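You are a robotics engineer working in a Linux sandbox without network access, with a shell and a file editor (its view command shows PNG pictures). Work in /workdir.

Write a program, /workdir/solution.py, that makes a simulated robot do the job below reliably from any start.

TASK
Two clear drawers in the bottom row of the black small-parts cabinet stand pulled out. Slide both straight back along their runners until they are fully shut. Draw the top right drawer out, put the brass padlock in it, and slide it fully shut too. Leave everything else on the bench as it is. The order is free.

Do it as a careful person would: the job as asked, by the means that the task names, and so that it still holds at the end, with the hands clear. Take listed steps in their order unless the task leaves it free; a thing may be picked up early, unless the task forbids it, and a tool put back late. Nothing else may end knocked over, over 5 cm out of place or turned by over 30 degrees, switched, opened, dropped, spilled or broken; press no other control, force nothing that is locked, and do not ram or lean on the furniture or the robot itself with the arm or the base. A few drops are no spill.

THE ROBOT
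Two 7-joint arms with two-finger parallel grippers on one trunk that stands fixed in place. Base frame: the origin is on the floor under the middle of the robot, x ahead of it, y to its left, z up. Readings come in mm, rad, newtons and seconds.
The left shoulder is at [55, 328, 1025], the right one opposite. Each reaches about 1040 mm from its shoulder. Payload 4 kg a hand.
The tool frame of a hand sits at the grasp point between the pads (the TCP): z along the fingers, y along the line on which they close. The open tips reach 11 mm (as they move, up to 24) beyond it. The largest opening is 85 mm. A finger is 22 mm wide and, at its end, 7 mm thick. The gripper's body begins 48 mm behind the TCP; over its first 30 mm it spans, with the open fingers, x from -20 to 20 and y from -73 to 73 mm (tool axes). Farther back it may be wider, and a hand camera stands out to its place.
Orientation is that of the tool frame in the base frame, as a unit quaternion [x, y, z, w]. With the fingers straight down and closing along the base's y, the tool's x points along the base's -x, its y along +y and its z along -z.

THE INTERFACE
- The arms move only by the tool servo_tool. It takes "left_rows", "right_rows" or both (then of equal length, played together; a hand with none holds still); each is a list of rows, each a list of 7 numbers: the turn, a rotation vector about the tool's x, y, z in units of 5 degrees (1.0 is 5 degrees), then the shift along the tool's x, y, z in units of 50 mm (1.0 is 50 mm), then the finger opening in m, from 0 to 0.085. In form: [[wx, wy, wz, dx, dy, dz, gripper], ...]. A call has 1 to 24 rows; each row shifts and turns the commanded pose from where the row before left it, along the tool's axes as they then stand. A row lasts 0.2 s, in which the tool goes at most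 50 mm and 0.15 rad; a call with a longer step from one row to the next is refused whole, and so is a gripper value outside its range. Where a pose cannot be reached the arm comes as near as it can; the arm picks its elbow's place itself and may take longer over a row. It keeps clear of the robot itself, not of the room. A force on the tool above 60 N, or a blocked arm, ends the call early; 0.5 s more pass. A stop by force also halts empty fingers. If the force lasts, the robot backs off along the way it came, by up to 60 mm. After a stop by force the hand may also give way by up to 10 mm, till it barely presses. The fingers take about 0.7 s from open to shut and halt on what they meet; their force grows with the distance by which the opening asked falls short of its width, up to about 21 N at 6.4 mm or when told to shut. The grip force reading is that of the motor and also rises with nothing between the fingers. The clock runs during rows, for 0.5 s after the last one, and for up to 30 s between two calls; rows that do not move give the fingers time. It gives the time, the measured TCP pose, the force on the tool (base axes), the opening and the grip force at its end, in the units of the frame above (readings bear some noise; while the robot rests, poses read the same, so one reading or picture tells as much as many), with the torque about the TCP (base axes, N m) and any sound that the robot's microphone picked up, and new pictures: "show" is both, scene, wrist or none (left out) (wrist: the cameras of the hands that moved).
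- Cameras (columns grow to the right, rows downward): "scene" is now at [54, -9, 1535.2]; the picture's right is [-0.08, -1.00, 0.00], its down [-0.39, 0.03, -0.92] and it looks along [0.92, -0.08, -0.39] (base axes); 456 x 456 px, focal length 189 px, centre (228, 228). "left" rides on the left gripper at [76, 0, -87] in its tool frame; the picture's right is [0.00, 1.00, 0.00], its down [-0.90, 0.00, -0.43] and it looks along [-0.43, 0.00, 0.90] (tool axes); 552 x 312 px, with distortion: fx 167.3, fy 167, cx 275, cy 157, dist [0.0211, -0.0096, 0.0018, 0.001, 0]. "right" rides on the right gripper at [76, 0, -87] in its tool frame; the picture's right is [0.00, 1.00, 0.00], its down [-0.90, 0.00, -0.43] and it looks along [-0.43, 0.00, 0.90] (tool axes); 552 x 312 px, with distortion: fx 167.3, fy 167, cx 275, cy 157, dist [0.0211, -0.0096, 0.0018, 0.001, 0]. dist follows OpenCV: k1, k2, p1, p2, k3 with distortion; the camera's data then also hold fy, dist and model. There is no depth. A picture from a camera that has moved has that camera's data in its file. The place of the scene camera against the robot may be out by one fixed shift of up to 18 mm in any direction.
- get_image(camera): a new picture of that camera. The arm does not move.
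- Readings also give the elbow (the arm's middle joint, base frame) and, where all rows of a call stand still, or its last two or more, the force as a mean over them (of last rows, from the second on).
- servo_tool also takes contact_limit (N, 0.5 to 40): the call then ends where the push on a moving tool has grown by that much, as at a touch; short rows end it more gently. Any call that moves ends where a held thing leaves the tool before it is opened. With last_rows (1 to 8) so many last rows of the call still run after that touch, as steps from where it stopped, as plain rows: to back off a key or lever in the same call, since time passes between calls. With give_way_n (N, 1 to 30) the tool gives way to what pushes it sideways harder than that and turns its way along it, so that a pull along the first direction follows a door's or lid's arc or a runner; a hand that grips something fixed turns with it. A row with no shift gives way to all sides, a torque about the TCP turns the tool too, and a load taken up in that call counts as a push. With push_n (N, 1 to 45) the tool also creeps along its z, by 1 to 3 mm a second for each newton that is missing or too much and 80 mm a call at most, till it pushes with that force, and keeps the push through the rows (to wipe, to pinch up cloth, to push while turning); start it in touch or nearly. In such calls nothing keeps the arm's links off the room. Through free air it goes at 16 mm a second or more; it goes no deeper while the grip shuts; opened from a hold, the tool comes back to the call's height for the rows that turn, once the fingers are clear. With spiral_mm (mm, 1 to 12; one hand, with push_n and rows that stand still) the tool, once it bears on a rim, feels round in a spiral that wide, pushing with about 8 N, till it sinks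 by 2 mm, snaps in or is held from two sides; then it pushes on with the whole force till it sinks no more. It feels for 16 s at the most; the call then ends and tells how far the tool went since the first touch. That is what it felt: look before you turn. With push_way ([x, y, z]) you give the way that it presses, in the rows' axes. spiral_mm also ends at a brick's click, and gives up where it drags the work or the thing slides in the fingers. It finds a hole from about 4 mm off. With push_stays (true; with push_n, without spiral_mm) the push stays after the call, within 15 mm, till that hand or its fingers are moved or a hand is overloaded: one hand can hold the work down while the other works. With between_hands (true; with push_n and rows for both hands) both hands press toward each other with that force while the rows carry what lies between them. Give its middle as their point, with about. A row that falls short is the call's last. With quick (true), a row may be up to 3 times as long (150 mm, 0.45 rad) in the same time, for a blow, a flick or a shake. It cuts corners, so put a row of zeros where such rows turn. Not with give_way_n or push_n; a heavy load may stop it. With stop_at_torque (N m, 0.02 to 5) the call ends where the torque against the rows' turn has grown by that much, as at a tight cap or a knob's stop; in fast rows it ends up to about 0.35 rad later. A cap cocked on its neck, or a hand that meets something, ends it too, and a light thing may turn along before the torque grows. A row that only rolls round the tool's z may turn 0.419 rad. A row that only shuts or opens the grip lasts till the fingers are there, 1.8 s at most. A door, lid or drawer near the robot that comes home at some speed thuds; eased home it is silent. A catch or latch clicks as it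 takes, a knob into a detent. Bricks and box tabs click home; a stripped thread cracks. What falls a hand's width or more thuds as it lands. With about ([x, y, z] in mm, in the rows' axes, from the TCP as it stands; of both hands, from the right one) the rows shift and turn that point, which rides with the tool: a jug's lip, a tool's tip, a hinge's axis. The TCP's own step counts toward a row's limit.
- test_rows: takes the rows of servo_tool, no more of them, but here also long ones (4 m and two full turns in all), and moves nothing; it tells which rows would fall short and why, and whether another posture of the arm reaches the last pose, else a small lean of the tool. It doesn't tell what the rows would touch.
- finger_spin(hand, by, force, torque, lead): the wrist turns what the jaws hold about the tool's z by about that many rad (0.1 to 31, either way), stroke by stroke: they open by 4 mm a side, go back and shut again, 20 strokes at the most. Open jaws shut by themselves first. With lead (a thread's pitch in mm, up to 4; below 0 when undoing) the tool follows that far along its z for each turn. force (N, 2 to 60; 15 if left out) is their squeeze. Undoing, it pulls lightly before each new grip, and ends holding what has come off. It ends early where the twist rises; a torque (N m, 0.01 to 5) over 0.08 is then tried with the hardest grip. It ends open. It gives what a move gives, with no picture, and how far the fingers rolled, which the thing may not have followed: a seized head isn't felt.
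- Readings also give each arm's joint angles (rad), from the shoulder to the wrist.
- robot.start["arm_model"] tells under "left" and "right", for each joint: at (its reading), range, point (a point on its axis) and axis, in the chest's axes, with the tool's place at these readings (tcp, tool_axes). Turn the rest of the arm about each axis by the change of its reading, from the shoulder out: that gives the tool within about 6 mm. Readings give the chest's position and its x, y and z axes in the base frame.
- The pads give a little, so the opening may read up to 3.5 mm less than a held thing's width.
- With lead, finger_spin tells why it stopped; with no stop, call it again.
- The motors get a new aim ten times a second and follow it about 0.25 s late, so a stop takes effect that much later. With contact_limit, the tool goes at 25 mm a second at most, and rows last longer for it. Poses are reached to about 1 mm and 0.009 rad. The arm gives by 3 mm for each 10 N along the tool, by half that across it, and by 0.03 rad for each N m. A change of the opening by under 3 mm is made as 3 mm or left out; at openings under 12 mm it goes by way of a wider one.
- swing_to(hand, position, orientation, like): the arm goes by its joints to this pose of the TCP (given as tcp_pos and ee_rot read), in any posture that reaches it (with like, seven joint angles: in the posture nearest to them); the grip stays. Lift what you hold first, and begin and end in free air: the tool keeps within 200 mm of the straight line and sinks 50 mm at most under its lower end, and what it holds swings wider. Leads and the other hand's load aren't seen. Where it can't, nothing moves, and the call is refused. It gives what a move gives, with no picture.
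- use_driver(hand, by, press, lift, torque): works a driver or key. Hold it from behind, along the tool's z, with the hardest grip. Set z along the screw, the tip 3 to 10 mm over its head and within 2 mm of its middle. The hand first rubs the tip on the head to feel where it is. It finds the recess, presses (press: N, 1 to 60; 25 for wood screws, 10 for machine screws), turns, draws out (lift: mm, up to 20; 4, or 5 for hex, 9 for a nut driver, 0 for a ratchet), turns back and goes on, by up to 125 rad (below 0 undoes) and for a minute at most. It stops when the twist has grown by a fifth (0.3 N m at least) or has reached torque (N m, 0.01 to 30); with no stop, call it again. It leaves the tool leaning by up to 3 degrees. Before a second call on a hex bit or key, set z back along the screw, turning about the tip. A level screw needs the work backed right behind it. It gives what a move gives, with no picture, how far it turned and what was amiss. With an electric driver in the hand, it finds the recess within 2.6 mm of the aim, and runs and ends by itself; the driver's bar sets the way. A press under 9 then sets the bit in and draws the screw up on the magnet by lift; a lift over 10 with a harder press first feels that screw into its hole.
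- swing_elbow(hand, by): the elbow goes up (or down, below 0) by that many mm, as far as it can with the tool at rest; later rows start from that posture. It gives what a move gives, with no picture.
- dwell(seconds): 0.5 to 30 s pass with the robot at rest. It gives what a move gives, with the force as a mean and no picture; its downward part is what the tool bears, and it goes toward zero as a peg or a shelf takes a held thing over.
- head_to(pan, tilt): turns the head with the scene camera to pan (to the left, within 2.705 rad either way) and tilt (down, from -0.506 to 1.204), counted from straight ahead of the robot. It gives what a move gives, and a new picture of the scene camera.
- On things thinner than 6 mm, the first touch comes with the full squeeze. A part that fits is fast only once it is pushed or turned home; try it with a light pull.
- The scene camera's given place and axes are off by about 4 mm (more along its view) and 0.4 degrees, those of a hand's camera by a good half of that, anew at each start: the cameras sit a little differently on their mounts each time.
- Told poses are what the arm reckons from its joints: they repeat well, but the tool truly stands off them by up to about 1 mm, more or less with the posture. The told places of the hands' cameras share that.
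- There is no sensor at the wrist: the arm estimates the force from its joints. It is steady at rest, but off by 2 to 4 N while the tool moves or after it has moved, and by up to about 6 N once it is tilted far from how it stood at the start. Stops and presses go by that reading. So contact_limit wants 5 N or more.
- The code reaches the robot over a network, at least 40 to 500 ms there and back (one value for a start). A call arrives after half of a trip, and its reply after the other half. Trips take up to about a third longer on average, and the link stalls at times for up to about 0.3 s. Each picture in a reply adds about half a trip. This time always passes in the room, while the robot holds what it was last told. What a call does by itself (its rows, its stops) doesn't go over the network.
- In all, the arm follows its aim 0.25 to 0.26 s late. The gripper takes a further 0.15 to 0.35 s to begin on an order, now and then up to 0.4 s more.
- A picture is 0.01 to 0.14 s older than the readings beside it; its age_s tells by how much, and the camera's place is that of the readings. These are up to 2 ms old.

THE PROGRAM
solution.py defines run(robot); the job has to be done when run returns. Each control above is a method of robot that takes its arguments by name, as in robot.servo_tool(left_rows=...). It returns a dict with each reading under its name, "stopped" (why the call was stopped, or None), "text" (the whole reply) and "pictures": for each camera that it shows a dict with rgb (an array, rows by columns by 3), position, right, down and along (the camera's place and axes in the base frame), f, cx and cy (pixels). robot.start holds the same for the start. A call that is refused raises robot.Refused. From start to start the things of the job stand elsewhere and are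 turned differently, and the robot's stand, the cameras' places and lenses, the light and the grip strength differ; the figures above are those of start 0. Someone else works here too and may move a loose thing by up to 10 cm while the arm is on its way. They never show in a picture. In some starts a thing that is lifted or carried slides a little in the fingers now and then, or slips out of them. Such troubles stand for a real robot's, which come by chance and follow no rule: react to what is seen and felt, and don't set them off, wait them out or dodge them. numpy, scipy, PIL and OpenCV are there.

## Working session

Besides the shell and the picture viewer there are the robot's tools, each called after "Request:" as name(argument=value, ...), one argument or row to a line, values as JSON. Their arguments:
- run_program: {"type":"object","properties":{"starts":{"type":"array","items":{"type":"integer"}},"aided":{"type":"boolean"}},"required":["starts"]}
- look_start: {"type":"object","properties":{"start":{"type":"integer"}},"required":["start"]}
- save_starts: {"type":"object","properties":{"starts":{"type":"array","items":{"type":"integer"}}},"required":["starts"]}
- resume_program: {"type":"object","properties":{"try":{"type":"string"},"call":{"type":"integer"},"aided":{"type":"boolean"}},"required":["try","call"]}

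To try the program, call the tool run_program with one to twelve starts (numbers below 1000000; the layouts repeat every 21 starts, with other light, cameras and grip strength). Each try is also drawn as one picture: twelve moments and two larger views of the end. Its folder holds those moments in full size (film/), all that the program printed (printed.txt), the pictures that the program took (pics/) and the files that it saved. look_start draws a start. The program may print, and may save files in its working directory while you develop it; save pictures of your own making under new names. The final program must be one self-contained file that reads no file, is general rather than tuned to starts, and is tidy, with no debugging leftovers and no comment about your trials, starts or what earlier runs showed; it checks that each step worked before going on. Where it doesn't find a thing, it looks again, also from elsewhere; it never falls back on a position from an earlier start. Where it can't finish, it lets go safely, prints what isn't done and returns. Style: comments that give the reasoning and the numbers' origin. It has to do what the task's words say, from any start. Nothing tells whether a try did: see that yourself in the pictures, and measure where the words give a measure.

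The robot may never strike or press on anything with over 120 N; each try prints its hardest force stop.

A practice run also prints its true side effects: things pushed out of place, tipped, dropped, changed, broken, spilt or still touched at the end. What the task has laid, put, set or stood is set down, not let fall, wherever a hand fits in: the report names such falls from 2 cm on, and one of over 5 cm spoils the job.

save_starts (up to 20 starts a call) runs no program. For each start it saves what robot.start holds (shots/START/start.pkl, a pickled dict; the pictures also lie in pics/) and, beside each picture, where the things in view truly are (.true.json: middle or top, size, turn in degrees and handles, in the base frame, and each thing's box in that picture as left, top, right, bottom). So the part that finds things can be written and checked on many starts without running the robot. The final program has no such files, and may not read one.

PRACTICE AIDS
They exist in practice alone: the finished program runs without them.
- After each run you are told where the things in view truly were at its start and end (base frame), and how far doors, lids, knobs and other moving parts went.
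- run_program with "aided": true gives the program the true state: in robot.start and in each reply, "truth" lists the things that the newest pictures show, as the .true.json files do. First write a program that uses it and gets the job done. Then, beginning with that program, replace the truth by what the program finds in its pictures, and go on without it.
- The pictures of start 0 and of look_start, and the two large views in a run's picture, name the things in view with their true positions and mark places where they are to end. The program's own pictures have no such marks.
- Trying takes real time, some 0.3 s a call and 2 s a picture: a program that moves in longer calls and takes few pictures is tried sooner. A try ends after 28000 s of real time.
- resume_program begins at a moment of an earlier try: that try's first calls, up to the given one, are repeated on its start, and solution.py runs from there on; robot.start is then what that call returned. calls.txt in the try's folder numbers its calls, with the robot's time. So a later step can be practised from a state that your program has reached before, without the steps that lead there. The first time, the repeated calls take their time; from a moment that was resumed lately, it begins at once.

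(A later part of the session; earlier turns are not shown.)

Request:
run_program(
  starts=[94,88,78,82,98],
)

```text
start 94: the program ran to its end; ended at 321 s after 107 calls; force stops 0; side effects: none; picture: runs/018_start94/film.png
truly, at the start (base frame, mm): bottom left fixings cabinet drawer middle [971.0, -101.0, 909.0], slid to 100.0 (shut 0.0, open 125.0); bottom second fixings cabinet drawer middle [903.0, -169.0, 909.0], slid to 100.0 (shut 0.0, open 125.0); top right fixings cabinet drawer middle [836.0, -377.0, 1128.0], slid to 0.0 (shut 0.0, open 125.0); padlock middle [944.0, 279.0, 887.0], turned 178.0 degrees; top right fixings cabinet drawer inside top [837.0, -378.0, 1111.0], turned -135.0 degrees; torch middle [529.0, -62.0, 902.0], turned -130.0 degrees
truly, at the end (base frame, mm): bottom left fixings cabinet drawer middle [1042.0, -171.0, 909.0], slid to -0.0 (shut 0.0, open 125.0); bottom second fixings cabinet drawer middle [973.0, -240.0, 909.0], slid to -0.0 (shut 0.0, open 125.0); top right fixings cabinet drawer middle [836.0, -377.0, 1128.0], slid to -0.0 (shut 0.0, open 125.0); padlock middle [816.0, -359.0, 1118.0], turned 44.0 degrees
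truly, parts that move: bottom left fixings cabinet drawer slides from 0 (shut) to 125 (open) mm: 100 at the start, -0 to 100 on the way, -0 at the end; bottom second fixings cabinet drawer slides from 0 (shut) to 125 (open) mm: 100 at the start, -0 to 100 on the way, -0 at the end; top right fixings cabinet drawer slides from 0 (shut) to 125 (open) mm: 0 at the start, 0 to 124.8 on the way, -0 at the end; second right fixings cabinet drawer slides from 0 (shut) to 125 (open) mm: 0 at the start, 0 to 0 on the way, 0 at the end; second third fixings cabinet drawer slides from 0 (shut) to 125 (open) mm: 0 at the start, 0 to 0 on the way, 0 at the end; top third fixings cabinet drawer slides from 0 (shut) to 125 (open) mm: 0 at the start, 0 to 0 on the way, 0 at the end; third right fixings cabinet drawer slides from 0 (shut) to 125 (open) mm: 0 at the start, 0 to 0 on the way, 0 at the end; third third fixings cabinet drawer slides from 0 (shut) to 125 (open) mm: 0 at the start, 0 to 0 on the way, 0 at the end

start 88: the program ran to its end; ended at 448 s after 131 calls; force stops 0; side effects: none; picture: runs/018_start88/film.png
truly, at the start (base frame, mm): bottom left fixings cabinet drawer middle [830.0, -30.0, 909.0], slid to 100.0 (shut 0.0, open 125.0); bottom second fixings cabinet drawer middle [761.0, -99.0, 909.0], slid to 100.0 (shut 0.0, open 125.0); top right fixings cabinet drawer middle [695.0, -306.0, 1128.0], slid to 0.0 (shut 0.0, open 125.0); top right fixings cabinet drawer inside top [696.0, -308.0, 1111.0], turned -135.0 degrees; second right fixings cabinet drawer middle [695.0, -306.0, 1055.0], slid to 0.0 (shut 0.0, open 125.0); third right fixings cabinet drawer middle [695.0, -306.0, 982.0], slid to 0.0 (shut 0.0, open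 125.0); safety goggles middle [559.0, 36.0, 917.0], turned -115.0 degrees; bottom right fixings cabinet drawer middle [695.0, -306.0, 909.0], slid to 0.0 (shut 0.0, open 125.0); top third fixings cabinet drawer middle [763.0, -238.0, 1128.0], slid to 0.0 (shut 0.0, open 125.0); torch middle [388.0, 8.0, 902.0], turned -130.0 degrees; second third fixings cabinet drawer middle [763.0, -238.0, 1055.0], slid to 0.0 (shut 0.0, open 125.0); mug middle [710.0, 225.0, 927.0], turned -105.0 degrees; third third fixings cabinet drawer middle [763.0, -238.0, 982.0], slid to 0.0 (shut 0.0, open 125.0); pencil middle [723.0, 408.0, 884.0], turned -120.0 degrees
truly, at the end (base frame, mm): bottom left fixings cabinet drawer middle [900.0, -101.0, 909.0], slid to -0.0 (shut 0.0, open 125.0); bottom second fixings cabinet drawer middle [832.0, -169.0, 909.0], slid to -0.0 (shut 0.0, open 125.0); top right fixings cabinet drawer middle [695.0, -306.0, 1128.0], slid to -0.0 (shut 0.0, open 125.0); padlock middle [691.0, -304.0, 1118.0], turned -136.0 degrees; top right fixings cabinet drawer inside top [696.0, -308.0, 1111.0], turned -135.0 degrees
truly, parts that move: bottom left fixings cabinet drawer slides from 0 (shut) to 125 (open) mm: 100 at the start, -0 to 100 on the way, -0 at the end; bottom second fixings cabinet drawer slides from 0 (shut) to 125 (open) mm: 100 at the start, -0 to 100 on the way, -0 at the end; top right fixings cabinet drawer slides from 0 (shut) to 125 (open) mm: 0 at the start, 0 to 124.8 on the way, -0 at the end; second right fixings cabinet drawer slides from 0 (shut) to 125 (open) mm: 0 at the start, 0 to 0 on the way, 0 at the end; third right fixings cabinet drawer slides from 0 (shut) to 125 (open) mm: 0 at the start, 0 to 0 on the way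, 0 at the end; bottom right fixings cabinet drawer slides from 0 (shut) to 125 (open) mm: 0 at the start, 0 to 0 on the way, 0 at the end; top third fixings cabinet drawer slides from 0 (shut) to 125 (open) mm: 0 at the start, 0 to 0 on the way, 0 at the end; second third fixings cabinet drawer slides from 0 (shut) to 125 (open) mm: 0 at the start, 0 to 0 on the way, 0 at the end

start 78: the program ran to its end; ended at 351 s after 113 calls; force stops 0; side effects: none; picture: runs/018_start78/film.png
truly, at the start (base frame, mm): bottom left fixings cabinet drawer middle [900.0, -101.0, 909.0], slid to 100.0 (shut 0.0, open 125.0); bottom second fixings cabinet drawer middle [832.0, -169.0, 909.0], slid to 100.0 (shut 0.0, open 125.0); top right fixings cabinet drawer middle [765.0, -377.0, 1128.0], slid to 0.0 (shut 0.0, open 125.0); padlock middle [1025.0, 311.0, 887.0], turned -157.0 degrees; torch middle [458.0, -62.0, 902.0], turned -130.0 degrees; second right fixings cabinet drawer middle [765.0, -377.0, 1055.0], slid to 0.0 (shut 0.0, open 125.0); third right fixings cabinet drawer middle [765.0, -377.0, 982.0], slid to 0.0 (shut 0.0, open 125.0); safety goggles middle [629.0, -34.0, 917.0], turned -115.0 degrees
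truly, at the end (base frame, mm): bottom left fixings cabinet drawer middle [971.0, -171.0, 909.0], slid to -0.0 (shut 0.0, open 125.0); bottom second fixings cabinet drawer middle [903.0, -240.0, 909.0], slid to -0.0 (shut 0.0, open 125.0); top right fixings cabinet drawer middle [765.0, -377.0, 1128.0], slid to -0.0 (shut 0.0, open 125.0); padlock middle [770.0, -382.0, 1118.0], turned -144.0 degrees; top right fixings cabinet drawer inside top [767.0, -378.0, 1111.0], turned -135.0 degrees
truly, parts that move: bottom left fixings cabinet drawer slides from 0 (shut) to 125 (open) mm: 100 at the start, -0 to 100 on the way, -0 at the end; bottom second fixings cabinet drawer slides from 0 (shut) to 125 (open) mm: 100 at the start, -0 to 100 on the way, -0 at the end; top right fixings cabinet drawer slides from 0 (shut) to 125 (open) mm: 0 at the start, 0 to 124.8 on the way, -0 at the end; second right fixings cabinet drawer slides from 0 (shut) to 125 (open) mm: 0 at the start, 0 to 0 on the way, 0 at the end; third right fixings cabinet drawer slides from 0 (shut) to 125 (open) mm: 0 at the start, 0 to 0 on the way, 0 at the end; second third fixings cabinet drawer slides from 0 (shut) to 125 (open) mm: 0 at the start, 0 to 0 on the way, 0 at the end; top third fixings cabinet drawer slides from 0 (shut) to 125 (open) mm: 0 at the start, 0 to 0 on the way, 0 at the end; third third fixings cabinet drawer slides from 0 (shut) to 125 (open) mm: 0 at the start, 0 to 0 on the way, 0 at the end

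start 82: the program ran to its end; ended at 415 s after 121 calls; force stops 0; side effects: none; picture: runs/018_start82/film.png
truly, at the start (base frame, mm): bottom left fixings cabinet drawer middle [900.0, -30.0, 909.0], slid to 100.0 (shut 0.0, open 125.0); bottom second fixings cabinet drawer middle [832.0, -99.0, 909.0], slid to 100.0 (shut 0.0, open 125.0); top right fixings cabinet drawer middle [765.0, -306.0, 1128.0], slid to 0.0 (shut 0.0, open 125.0); padlock middle [971.0, 322.0, 887.0], turned 143.0 degrees; top right fixings cabinet drawer inside top [767.0, -308.0, 1111.0], turned -135.0 degrees; second right fixings cabinet drawer middle [765.0, -306.0, 1055.0], slid to 0.0 (shut 0.0, open 125.0); third right fixings cabinet drawer middle [765.0, -306.0, 982.0], slid to 0.0 (shut 0.0, open 125.0); bottom right fixings cabinet drawer middle [765.0, -306.0, 909.0], slid to 0.0 (shut 0.0, open 125.0); top third fixings cabinet drawer middle [834.0, -238.0, 1128.0], slid to 0.0 (shut 0.0, open 125.0); second third fixings cabinet drawer middle [834.0, -238.0, 1055.0], slid to 0.0 (shut 0.0, open 125.0); third third fixings cabinet drawer middle [834.0, -238.0, 982.0], slid to 0.0 (shut 0.0, open 125.0); folding rule middle [872.0, -207.0, 1197.0], turned -137.0 degrees; torch middle [458.0, 8.0, 902.0], turned -130.0 degrees; bottom third fixings cabinet drawer middle [834.0, -238.0, 909.0], slid to 0.0 (shut 0.0, open 125.0); safety goggles middle [629.0, 36.0, 917.0], turned -115.0 degrees; top second fixings cabinet drawer middle [903.0, -169.0, 1128.0], slid to 0.0 (shut 0.0, open 125.0)
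truly, at the end (base frame, mm): bottom left fixings cabinet drawer middle [971.0, -101.0, 909.0], slid to -0.0 (shut 0.0, open 125.0); bottom second fixings cabinet drawer middle [903.0, -169.0, 909.0], slid to -0.0 (shut 0.0, open 125.0); top right fixings cabinet drawer middle [765.0, -306.0, 1128.0], slid to -0.0 (shut 0.0, open 125.0); padlock middle [744.0, -98.0, 887.0], turned 55.0 degrees; top right fixings cabinet drawer inside top [767.0, -308.0, 1111.0], turned -135.0 degrees
truly, parts that move: bottom left fixings cabinet drawer slides from 0 (shut) to 125 (open) mm: 100 at the start, -0 to 100 on the way, -0 at the end; bottom second fixings cabinet drawer slides from 0 (shut) to 125 (open) mm: 100 at the start, -0 to 100 on the way, -0 at the end; top right fixings cabinet drawer slides from 0 (shut) to 125 (open) mm: 0 at the start, 0 to 124.8 on the way, -0 at the end; second right fixings cabinet drawer slides from 0 (shut) to 125 (open) mm: 0 at the start, 0 to 0 on the way, 0 at the end; third right fixings cabinet drawer slides from 0 (shut) to 125 (open) mm: 0 at the start, 0 to 0 on the way, 0 at the end; bottom right fixings cabinet drawer slides from 0 (shut) to 125 (open) mm: 0 at the start, 0 to 0 on the way, 0 at the end; top third fixings cabinet drawer slides from 0 (shut) to 125 (open) mm: 0 at the start, 0 to 0 on the way, 0 at the end; second third fixings cabinet drawer slides from 0 (shut) to 125 (open) mm: 0 at the start, 0 to 0 on the way, 0 at the end
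Not done - putting the padlock in the top right drawer: no hand can get at the padlock

start 98: the program ran to its end; ended at 393 s after 117 calls; force stops 0; side effects: none; picture: runs/018_start98/film.png
truly, at the start (base frame, mm): bottom left fixings cabinet drawer middle [900.0, -171.0, 909.0], slid to 100.0 (shut 0.0, open 125.0); bottom second fixings cabinet drawer middle [832.0, -240.0, 909.0], slid to 100.0 (shut 0.0, open 125.0); top right fixings cabinet drawer middle [765.0, -448.0, 1128.0], slid to 0.0 (shut 0.0, open 125.0); padlock middle [957.0, 192.0, 887.0], turned 92.0 degrees; top right fixings cabinet drawer inside top [767.0, -449.0, 1111.0], turned -135.0 degrees; torch middle [458.0, -133.0, 902.0], turned -130.0 degrees; safety goggles middle [629.0, -105.0, 917.0], turned -115.0 degrees; second right fixings cabinet drawer middle [765.0, -448.0, 1055.0], slid to 0.0 (shut 0.0, open 125.0); third right fixings cabinet drawer middle [765.0, -448.0, 982.0], slid to 0.0 (shut 0.0, open 125.0)
truly, at the end (base frame, mm): bottom left fixings cabinet drawer middle [971.0, -242.0, 909.0], slid to -0.0 (shut 0.0, open 125.0); bottom second fixings cabinet drawer middle [903.0, -311.0, 909.0], slid to -0.0 (shut 0.0, open 125.0); top right fixings cabinet drawer middle [765.0, -448.0, 1128.0], slid to -0.0 (shut 0.0, open 125.0); padlock middle [745.0, -423.0, 1118.0], turned 45.0 degrees; top right fixings cabinet drawer inside top [767.0, -449.0, 1111.0], turned -135.0 degrees
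truly, parts that move: bottom left fixings cabinet drawer slides from 0 (shut) to 125 (open) mm: 100 at the start, -0 to 100 on the way, -0 at the end; bottom second fixings cabinet drawer slides from 0 (shut) to 125 (open) mm: 100 at the start, -0 to 100 on the way, -0 at the end; top right fixings cabinet drawer slides from 0 (shut) to 125 (open) mm: 0 at the start, 0 to 124.8 on the way, -0 at the end; second right fixings cabinet drawer slides from 0 (shut) to 125 (open) mm: 0 at the start, 0 to 0 on the way, 0 at the end; third right fixings cabinet drawer slides from 0 (shut) to 125 (open) mm: 0 at the start, 0 to 0 on the way, 0 at the end; second third fixings cabinet drawer slides from 0 (shut) to 125 (open) mm: 0 at the start, 0 to 0 on the way, 0 at the end; top third fixings cabinet drawer slides from 0 (shut) to 125 (open) mm: 0 at the start, 0 to 0 on the way, 0 at the end; second second fixings cabinet drawer slides from 0 (shut) to 125 (open) mm: 0 at the start, 0 to 0 on the way, 0 at the end
```

```bash
cd /workdir && python dev/brief.py 018
```

```text
018_start78 cab(z880.8,-44.9,0.87) shut[1,0] <c> shut[0,0] ! route r 3 room 10 from [519.3  98.6 519.4]h20p30 to [-101.7  170.8  103.6]h45p35 ! route r 2 room 10 from [519.3  98.6 519.4]h20p30 to [-101.7  170.8  103.6]h45p35 ! route r 3 room 10 from [519.3  98.6 519.4]h20p30 to [-101.7  170.8  103.6]h45p35 <c> see(-529,243,-69:0.69) ! route r 2 room 22 from [-116.1   70.9  114.7]h45p35 to [519.4  98.7 519.2]h20p30 ! route r 2 room 22 from [-116.1   70.9  114.7]h45p35 to [519.4  98.7 519.2]h20p30 ! route r 2 room 22 from [-116.1   70.9  114.7]h45p35 to [519.4  98.7 519.2]h20p30 see(-529,243,-68:0.83) pull !around(38>38) !plans(64a;10s) pick l(52,p37,o70) gl0.83 rest([-195 335 ],340) !rooms(5,17,hz2) !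 route l 2 room 32 from [-160.3  348.8   92.4]h67p37 to [-158.5  394.4  172.3]h30p72 see(-197,336,-30:0.93) !plans(15i;1s) pick l(0,p75,o62) gl0.90 drawer !rooms(22,23,hz8) IN shut[3,3] <c>
018_start82 cab(z880.7,-44.9,0.88) SS see(-458,224,-127:0.69) see(-458,223,-132:0.80) pull !around(25>17) !plans(43a;9s) pick l(113,p30,o76) gl0.93 rest([-125 370 ],220) !rooms(6,19,hz4) ! route l 2 room 20 from [-108.9  391.3   93.2]h18p30 to [-76.7 437.6 172.3]h32p72 ! route l 2 room 20 from [-108.9  391.3   93.2]h18p30 to [-76.7 437.6 172.3]h32p72 ! route l 2 room 20 from [-108.9  391.3   93.2]h18p30 to [-76.7 437.6 172.3]h32p72 see(-126,372,-138:0.93) !plans(6i;1s) pick l(180,p95,o62) gl0.86 MISS see(-65,426,-136:0.86) !plans(9i;1s) pick l(180,p95,o62) gl0.84 drawer !rooms(28,24,hz9) SLIP[ 11.2  82.5 277.8] <thud> ! route r 2 room 24 from [569.5  46.9 519.8]h20p30 to [185.1 168.  147.6]h64p36 ! route r 2 room 24 from [569.5  46.9 519.8]h20p30 to [185.1 168.  147.6]h64p36 ! route r 2 room 24 from [569.5  46.9 519.8]h20p30 to [185.1 168.  147.6]h64p36 see(15,100,-34:0.54) !plans(11i;1s) ! route r 
018_start88 cab(z877.8,-44.7,0.87) SS see(-434,166,-45:0.67) see(-434,165,-45:0.94) pull !around(50>50) !plans(85i,87i,100a;19s) pick l(0,p37,o62) gl0.97 MISS see(-423,76,-51:0.86) !around(23>21) !plans(52a;8s) pick l(67,p30,o85) gl0.93 rest([-440 300 ],300) !rooms(0,11,hz1) see(-437,302,-58:0.97) !plans(11i;1s) pick l(0,p37,o62) gl0.88 drawer !rooms(29,16,hz6) IN shut[3,3] <c>
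018_start94 cab(z878.5,-45.2,0.87) SS see(-404,325,-93:0.69) see(-403,326,-93:0.83) pull !plans(37a,82a;8s) pick l(90,p55,o84) gl0.99 rest([-195 370 ],200) !rooms(13,17,hz2) see(-195,372,-161:0.94) !plans(13i,15i;1s) pick r(180,p37,o62) gl0.90 drawer !rooms(30,19,hz10) IN shut[3,3] <c>
018_start98 cab(z881.2,-44.7,0.87) SS see(-453,235,-177:0.83) see(-452,234,-178:0.93) pull !around(41>36) !plans(85a,86a,87a;15s) pick l(170,p30,o56) gl0.94 rest([-195 160 ],160) !rooms(-1,-1,hz1) see(-196,160,161:0.93) !plans(7i;1s) pick r(180,p30,o62) gl0.88 drawer !rooms(24,21,hz6) IN shut[3,3] <c>
```

```bash
cd /workdir && wc -l src/*.py && cat src/a_head.py src/b_robot.py src/c_body.py
```

```text
   18 src/a_head.py
  167 src/b_robot.py
  187 src/c_body.py
   84 src/d_cabinet.py
  109 src/e_bench.py
   85 src/f_lock.py
  145 src/g_room.py
  245 src/h_plans.py
  375 src/i_job.py
 1415 total
"""Shut two drawers of a small-parts cabinet and lock the padlock away in a third.

Lengths are in mm and angles in degrees (joint angles in rad). Points are in the
robot's base frame unless a name or comment says otherwise.
"""
import itertools

import cv2
import numpy as np
from scipy import ndimage, optimize
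from scipy.spatial.transform import Rotation

UP = np.array([0.0, 0.0, 1.0])
SIDES = ("left", "right")


class Stuck(Exception):
    """A step did not work and cannot be mended where it happened."""


# ------------------------------------------------------------------ the robot

OPEN = 85.0                              # largest opening of the fingers
PAD = 11.0                               # half the width of a finger
TOUCH = 7.0                              # N; the force reading wanders by 4 N in motion
CAMERA_AT = np.array([76.0, 0.0, -87.0])  # hand camera, in the tool frame
CAMERA_DIP = 25.5                        # its view leans this far toward the fingers


def other(side):
    return SIDES[side == "left"]


def level(heading):
    """The horizontal unit vector of a heading."""
    a = np.radians(heading)
    return np.array([np.cos(a), np.sin(a), 0.0])


def heading_of(vector):
    return np.degrees(np.arctan2(vector[1], vector[0]))


def wrapped(angle, period=360.0):
    return (angle + period / 2) % period - period / 2


def attitude(heading, pitch):
    """Tool axes (columns) with the fingers `pitch` below level and closing level.

    The camera is on top, or ahead when the fingers point straight down.
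    """
    p = np.radians(pitch)
    z = level(heading) * np.cos(p) - UP * np.sin(p)
    x = level(heading) * np.sin(p) + UP * np.cos(p)
    return np.column_stack([x, level(heading - 90), z])


def tip_reach(opening):
    """How far the fingertips stand beyond the TCP.

    Each finger swings on a 57.5 mm link, so the tips go from 11 mm when open to
    24 mm when shut.
    """
    return np.sqrt(57.5 ** 2 - (opening / 2 - 5.5) ** 2) - 33.0


def tip_pose(tip, tool, opening):
    """The pose that brings the point between the fingertips to `tip`."""
    return tip - tool[:, 2] * tip_reach(opening), tool


def view_pose(target, distance, heading, dip):
    """The pose that shows a target 12 degrees above the picture's middle, clear of the fingers."""
    tool = attitude(heading, dip + 12 - CAMERA_DIP)
    return target - distance * attitude(heading, dip)[:, 2] - tool @ CAMERA_AT, tool


def hand_spheres(opening):
    """Spheres (x, y, z, radius; tool frame) round hand and wrist, pads first.

    The sizes are read off pictures of one hand taken with the other's camera.
    """
    tip, half, part = tip_reach(opening), opening / 2, opening / OPEN
    knuckle = np.array([half + 21, tip - 47])
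    crank = np.array([52 + 9 * part, -62 - 18 * part])
    links = [np.array([half + 8, tip - 42]), knuckle, (knuckle + crank) / 2, crank]
    signs = list(itertools.product((-1, 1), repeat=2))
    spheres = [(5.5 * i, (half + 3.5) * j, tip - d, 6) for d in (6, 18, 30) for i, j in signs]
    spheres += [(8 * i, y * j, z, 12) for y, z in links for i, j in signs]
    spheres += [(9 * i, (half / 2 + 10) * j, tip / 2 - 56, 12) for i, j in signs]   # inner links
    spheres += [(10 * i, y, -78, 23) for y in (-18, 0, 18) for i in (-1, 1)]  # palm
    spheres += [(80, 0, -96, 21), (55, 0, -113, 10)]                          # camera, stalk
    spheres += [(-41, 6 * i, -98 + 10 * j, 16) for i, j in signs]             # box opposite it
    spheres += [(55, y, -151, 15) for y in (-34, -12, 12, 34)]                # wrist module
    spheres += [(0, 0, z, 39) for z in (-120, -150, -180, -210)]
    spheres += [(0, 0, -245, 42), (0, 0, -280, 47), (0, 0, -310, 48)]         # wrist joint
    return np.array(spheres, float)


PADS = 12      # so many of the spheres make the two pads


class Arm:
    """Kinematics of one arm. Every method works on many postures at once."""

    def __init__(self, start, side):
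        model = start["arm_model"][side]
        chest, axes = np.array(start["chest position"]), np.array(start["chest axes"])
        self.zero = np.array(model["at"])
        self.low, self.high = np.array(model["range"]).T
        self.points = chest + np.array(model["point"]) @ axes
        self.axes = np.array(model["axis"]) @ axes
        self.tcp = chest + np.array(model["tcp"]) @ axes
        self.tool = (np.array(model["tool_axes"]) @ axes).T
        self.shoulder = self.points[1]
        self.upper, self.fore, self.hand = (np.linalg.norm(a - b) for a, b in (
            (self.points[3], self.points[1]), (self.points[5], self.points[3]), (self.tcp, self.points[5])))

    def within_reach(self, places, tools):
        """A quick test: the wrist is short of full stretch, and not over the shoulder's axis."""
        wrist = places - self.hand * tools[:, :, 2] - self.shoulder
        return (np.linalg.norm(wrist, axis=1) < self.upper + self.fore - 8) & (np.hypot(*wrist.T[:2]) > 100)

    def forward(self, q):
        """TCP, tool axes, and each joint's point and axis for postures q (n x 7)."""
        turned = np.tile(np.eye(3), (len(q), 1, 1))
        shift = np.zeros((len(q), 3))
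        points, axes = [], []
        for j in range(7):
            points.append(turned @ self.points[j] + shift)
            axes.append(turned @ self.axes[j])
            turn = Rotation.from_rotvec(axes[j] * (q[:, j:j + 1] - self.zero[j])).as_matrix()
            turned = turn @ turned
            shift = (turn @ (shift - points[j])[..., None])[..., 0] + points[j]
        return turned @ self.tcp + shift, turned @ self.tool, np.stack(points, 1), np.stack(axes, 1)

    def inverse(self, places, tools):
        """Elbow-up postures for tool poses, and which of them are sound.

        The arm is first laid out in the upright plane through shoulder and wrist,
        then damped Newton steps close the rest. A sound posture keeps 0.15 rad
        from every stop, so the arm is also a little short of full stretch.
        """
        upper, fore = self.upper, self.fore
        wrist = places - self.hand * tools[:, :, 2] - self.shoulder
        span = np.clip(np.linalg.norm(wrist, axis=1), upper - fore + 1, upper + fore - 1)
        q = np.zeros((len(places), 7))
        q[:, 0] = np.arctan2(wrist[:, 1], wrist[:, 0]) * self.axes[0, 2]
        q[:, 1] = (np.arctan2(np.hypot(*wrist.T[:2]), wrist[:, 2])
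                   - np.arccos((upper ** 2 + span ** 2 - fore ** 2) / (2 * upper * span)))
        q[:, 3] = np.arccos((span ** 2 - upper ** 2 - fore ** 2) / (2 * upper * fore))
        ahead = np.sum(tools[:, :2, 2] * wrist[:, :2], 1) / np.hypot(*wrist.T[:2])
        q[:, 5] = np.arctan2(ahead, tools[:, 2, 2]) % (2 * np.pi) - q[:, 1] - q[:, 3]
        _, tool, _, axes = self.forward(q)
        q[:, 6] = np.arctan2(np.sum(np.cross(tool[:, :, 0], tools[:, :, 0]) * axes[:, 6], 1),
                             np.sum(tool[:, :, 0] * tools[:, :, 0], 1))
        lever = 300.0     # weighs a turn against a shift: about the hand's length
        for _ in range(25):
            place, tool, points, axes = self.forward(q)
            turn = Rotation.from_matrix(tools @ tool.transpose(0, 2, 1)).as_rotvec()
            error = np.hstack([(places - place) / lever, turn])
            jacobian = np.concatenate([np.cross(axes, place[:, None] - points) / lever, axes], 2)
            jacobian[:, 2] *= 0.3      # the upper arm's roll lowers the elbow: spare it
            normal = jacobian.transpose(0, 2, 1) @ jacobian + 2e-3 * np.eye(6)
            step = (jacobian @ np.linalg.solve(normal, error[..., None]))[..., 0]
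            step[:, 2] *= 0.3
            step /= np.maximum(1.0, np.abs(step).max(1, keepdims=True) / 0.4)
            q = np.clip(q + step, self.low + 0.15, self.high - 0.15)
        return q, np.linalg.norm(error, axis=1) * lever < 1.0

    def posture(self, pose):
        return self.inverse(pose[0][None], pose[1][None])[0][0]

    def spheres(self, q, opening, pose=None):
        """Centres (n x m x 3) and radii of spheres round hand, forearm and upper arm."""
        place, tool, points, _ = self.forward(q)
        if pose is not None:
            place, tool = pose
        hand = hand_spheres(opening)
        centres = [place[:, None] + hand[:, :3] @ tool.transpose(0, 2, 1)]
        parts = np.linspace(0, 1, 7)[1:, None]
        for a, b in ((5, 3), (3, 1)):
            centres.append(points[:, a:a + 1] + parts * (points[:, b:b + 1] - points[:, a:a + 1]))
        return np.concatenate(centres, 1), np.r_[hand[:, 3], np.full(2 * len(parts), 50.0)]


def between(a, b, count):
    """`count` poses on the straight way from pose a (left out) to pose b."""
    parts = np.arange(1, count + 1)[:, None] / count
    turns = Rotation.from_rotvec(parts * Rotation.from_matrix(a[1].T @ b[1]).as_rotvec())
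    return list(zip(a[0] + parts * (b[0] - a[0]), a[1] @ turns.as_matrix()))


def angle_between(tool_a, tool_b):
    return np.degrees(np.arccos(np.clip((np.sum(tool_a * tool_b) - 1) / 2, -1, 1)))


def fine_steps(poses, step, turn):
    """The way through `poses`, cut into steps of at most `step` mm and `turn` degrees."""
    way = [poses[0]]
    for a, b in zip(poses, poses[1:]):
        count = np.ceil(max(np.linalg.norm(b[0] - a[0]) / step, angle_between(a[1], b[1]) / turn, 1))
        way += between(a, b, int(count))
    return way


def stacked(poses):
    return np.array([p[0] for p in poses]), np.array([p[1] for p in poses])


class Picture:
    """One picture with its camera, and a mask of what the robot's arms leave in view."""

    def __init__(self, data, own_spheres, shift=0.0):
        self.rgb = np.asarray(data["rgb"], np.float32)
        self.place = np.array(data["position"], float) + shift
        self.axes = np.array([data["right"], data["down"], data["along"]], float)
        self.focal = np.array([data["f"], data.get("fy", data["f"])])
        self.middle = np.array([data["cx"], data["cy"]])
        self.lens = np.array(data.get("dist", np.zeros(5)), float)
        self.shade = np.log(self.rgb.mean(2) + 10)      # on a log scale, contrasts hold in any light
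        rows, columns = np.indices(self.shade.shape)
        pixels = np.dstack([columns, rows]).reshape(-1, 1, 2).astype(np.float32)
        matrix = np.array([[self.focal[0], 0, self.middle[0]], [0, self.focal[1], self.middle[1]], [0, 0, 1]])
        flat = cv2.undistortPoints(pixels, matrix, self.lens).reshape(*self.shade.shape, 2)
        rays = np.dstack([flat, np.ones_like(self.shade)]) @ self.axes
        self.rays = rays / np.linalg.norm(rays, axis=2, keepdims=True)
        self.clear = np.ones(self.shade.shape, bool)
        for centre, radius in zip(*own_spheres):
            way = centre - self.place
            if np.linalg.norm(way) > radius + 25:      # not the camera's own housing
                self.clear &= self.rays @ way < np.sqrt(way @ way - (radius + 1) ** 2)

    def pixels(self, points):
        """Where points fall in the picture; far outside it if they are not in view."""
        local = (points - self.place) @ self.axes.T
        depth = np.maximum(local[..., 2], 1e-3)
        x, y = local[..., 0] / depth, local[..., 1] / depth
        k1, k2, p1, p2, k3 = self.lens
        r2 = x * x + y * y
        ahead = r2 < 4.5      # past the picture's corners the lens formula folds back
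        r2 = np.minimum(r2, 4.5)
        bend = 1 + r2 * (k1 + r2 * (k2 + r2 * k3))
        bent = np.stack([x * bend + 2 * p1 * x * y + p2 * (r2 + 2 * x * x),
                         y * bend + 2 * p2 * x * y + p1 * (r2 + 2 * y * y)], -1)
        return np.where(ahead[..., None], self.middle + self.focal * bent, -1e3).astype(np.float32)

    def sample(self, layer, points):
        """A layer of this picture at points (rows x columns x 3), and where it holds."""
        at = self.pixels(points)
        values = cv2.remap(np.asarray(layer, np.float32), at, None, cv2.INTER_LINEAR)
        seen = cv2.remap(self.clear.astype(np.float32), at, None, cv2.INTER_LINEAR) > 0.99
        return values, seen


def camera_shift(views):
    """How far a hand camera sits from its told place (tool frame), from its open fingers.

    The mount is out by a few mm, which matters next to a 22 mm pad. The pads are a
    target at a known place: each has a dark inner face with a lighter outline.
    `views` pairs pictures with the hand's pose.
    """
    edges = (((PAD, 42.5, 2), (PAD, 42.5, -24), (1, 0, 0)), ((-PAD, 42.5, 2), (-PAD, 42.5, -24), (-1, 0, 0)),
             ((6, 42.5, 11), (-6, 42.5, 11), (0, 0, 1)), ((PAD, 43.5, -26.5), (PAD, 47.5, -26.5), (0, 0, 1)))
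    light, dark = (np.vstack([(np.linspace(a, b, 8) + sign * np.array(outward)) * (1, finger, 1)
                              for a, b, outward in edges for finger in (-1, 1)]) for sign in (1, -1))
    best = np.zeros(3)
    for span in (np.arange(-10, 10.1, 1.0), np.arange(-1.5, 1.6, 0.25)):
        shifts = best + np.array(list(itertools.product(span, repeat=3)))
        contrast = 0.0
        for picture, (place, tool) in views:
            for points, sign in ((light, 1), (dark, -1)):
                contrast += sign * picture.sample(picture.shade, place + (points - shifts[:, None]) @ tool.T)[0].mean(1)
        best = shifts[np.argmax(contrast)]
    return best


class Body:
    """The robot's controls in terms of poses: (place of the TCP, tool axes as columns)."""

    def __init__(self, robot):
        self.robot = robot
        self.reply = robot.start
        self.arms = {side: Arm(robot.start, side) for side in SIDES}
        self.asked = {side: OPEN for side in SIDES}
        self.camera_shift = {side: np.zeros(3) for side in SIDES}

    def pose(self, side):
        return (np.array(self.reply[side + "_tcp_pos"], float),
                Rotation.from_quat(self.reply[side + "_ee_rot"]).as_matrix())

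    def joints(self, side):
        return np.array(self.reply[side + "_joint angles"], float)

    def opening(self, side):
        return self.reply[side + "_gripper_width"]

    def tip(self, side):
        """The point between the fingertips."""
        place, tool = self.pose(side)
        return place + tool[:, 2] * tip_reach(self.opening(side))

    def spheres(self, side):
        centres, radii = self.arms[side].spheres(
            self.joints(side)[None], self.opening(side), stacked([self.pose(side)]))
        return centres[0], radii

    def picture(self, camera):
        data = self.robot.get_image(camera=camera)["pictures"][camera]
        shift = self.pose(camera)[1] @ self.camera_shift[camera] if camera in SIDES else 0.0
        return Picture(data, [np.concatenate(both) for both in zip(*map(self.spheres, SIDES))], shift)

    def grip(self, side, opening):
        """Set the fingers and return the opening that they come to."""
        if opening != self.asked[side]:
            self.asked[side] = opening
            self.reply = self.robot.servo_tool(**{side + "_rows": [[0.0] * 6 + [opening / 1000]]})
        return self.opening(side)

    def play(self, side, poses, step, **options):
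        """Go straight through poses, `step` mm a row; False if a call is stopped."""
        way = fine_steps([self.pose(side), *poses], step, min(5.0, step / 4))
        rows = [[*(Rotation.from_matrix(a[1].T @ b[1]).as_rotvec(degrees=True) / 5),
                 *(a[1].T @ (b[0] - a[0]) / 50), self.asked[side] / 1000] for a, b in zip(way, way[1:])]
        for first in range(0, len(rows), 24):
            self.reply = self.robot.servo_tool(**{side + "_rows": rows[first:first + 24]}, **options)
            if self.reply["stopped"]:
                return False
        return True

    def glide(self, side, poses, step=25.0):
        """Go through free air; False if the hand does not get there."""
        # Rows count from the arm's aim, which lies deeper than a hand that starts in touch.
        return self.play(side, poses, step) and (
            self.is_at(side, poses[-1]) or self.play(side, poses[-1:], step) and self.is_at(side, poses[-1]))

    def shift(self, side, by):
        place, tool = self.pose(side)
        return self.glide(side, [(place + by, tool)], 15)

    def feel(self, side, pose, step, force=TOUCH):
        """Go toward a pose till something holds the hand; False if nothing does.

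        The force is only estimated and may stop the hand in free air, so a touch
        counts once a second try gets no farther. Short rows make that one gentle.
        """
        for attempt in range(6):
            before = self.pose(side)[0]
            if self.play(side, [pose], min(step, 3) if attempt else step, contact_limit=force):
                return False
            if self.has_lost_load() or attempt and np.linalg.norm(self.pose(side)[0] - before) < 2.5:
                break
        return True

    def has_lost_load(self):
        return "left the tool" in (self.reply["stopped"] or "")

    def swing(self, side, pose):
        """Go by the joints to a pose; False if the robot declines or does not get there."""
        try:
            self.reply = self.robot.swing_to(
                hand=side, position=pose[0].tolist(), like=self.arms[side].posture(pose).tolist(),
                orientation=Rotation.from_matrix(pose[1]).as_quat().tolist())
        except self.robot.Refused:
            return False
        return self.is_at(side, pose)

    def is_at(self, side, pose):
        # Poses are reached to about 1 mm and half a degree; several times that is a miss.
        place, tool = self.pose(side)
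        return np.linalg.norm(place - pose[0]) < 5 and angle_between(tool, pose[1]) < 2.5
```

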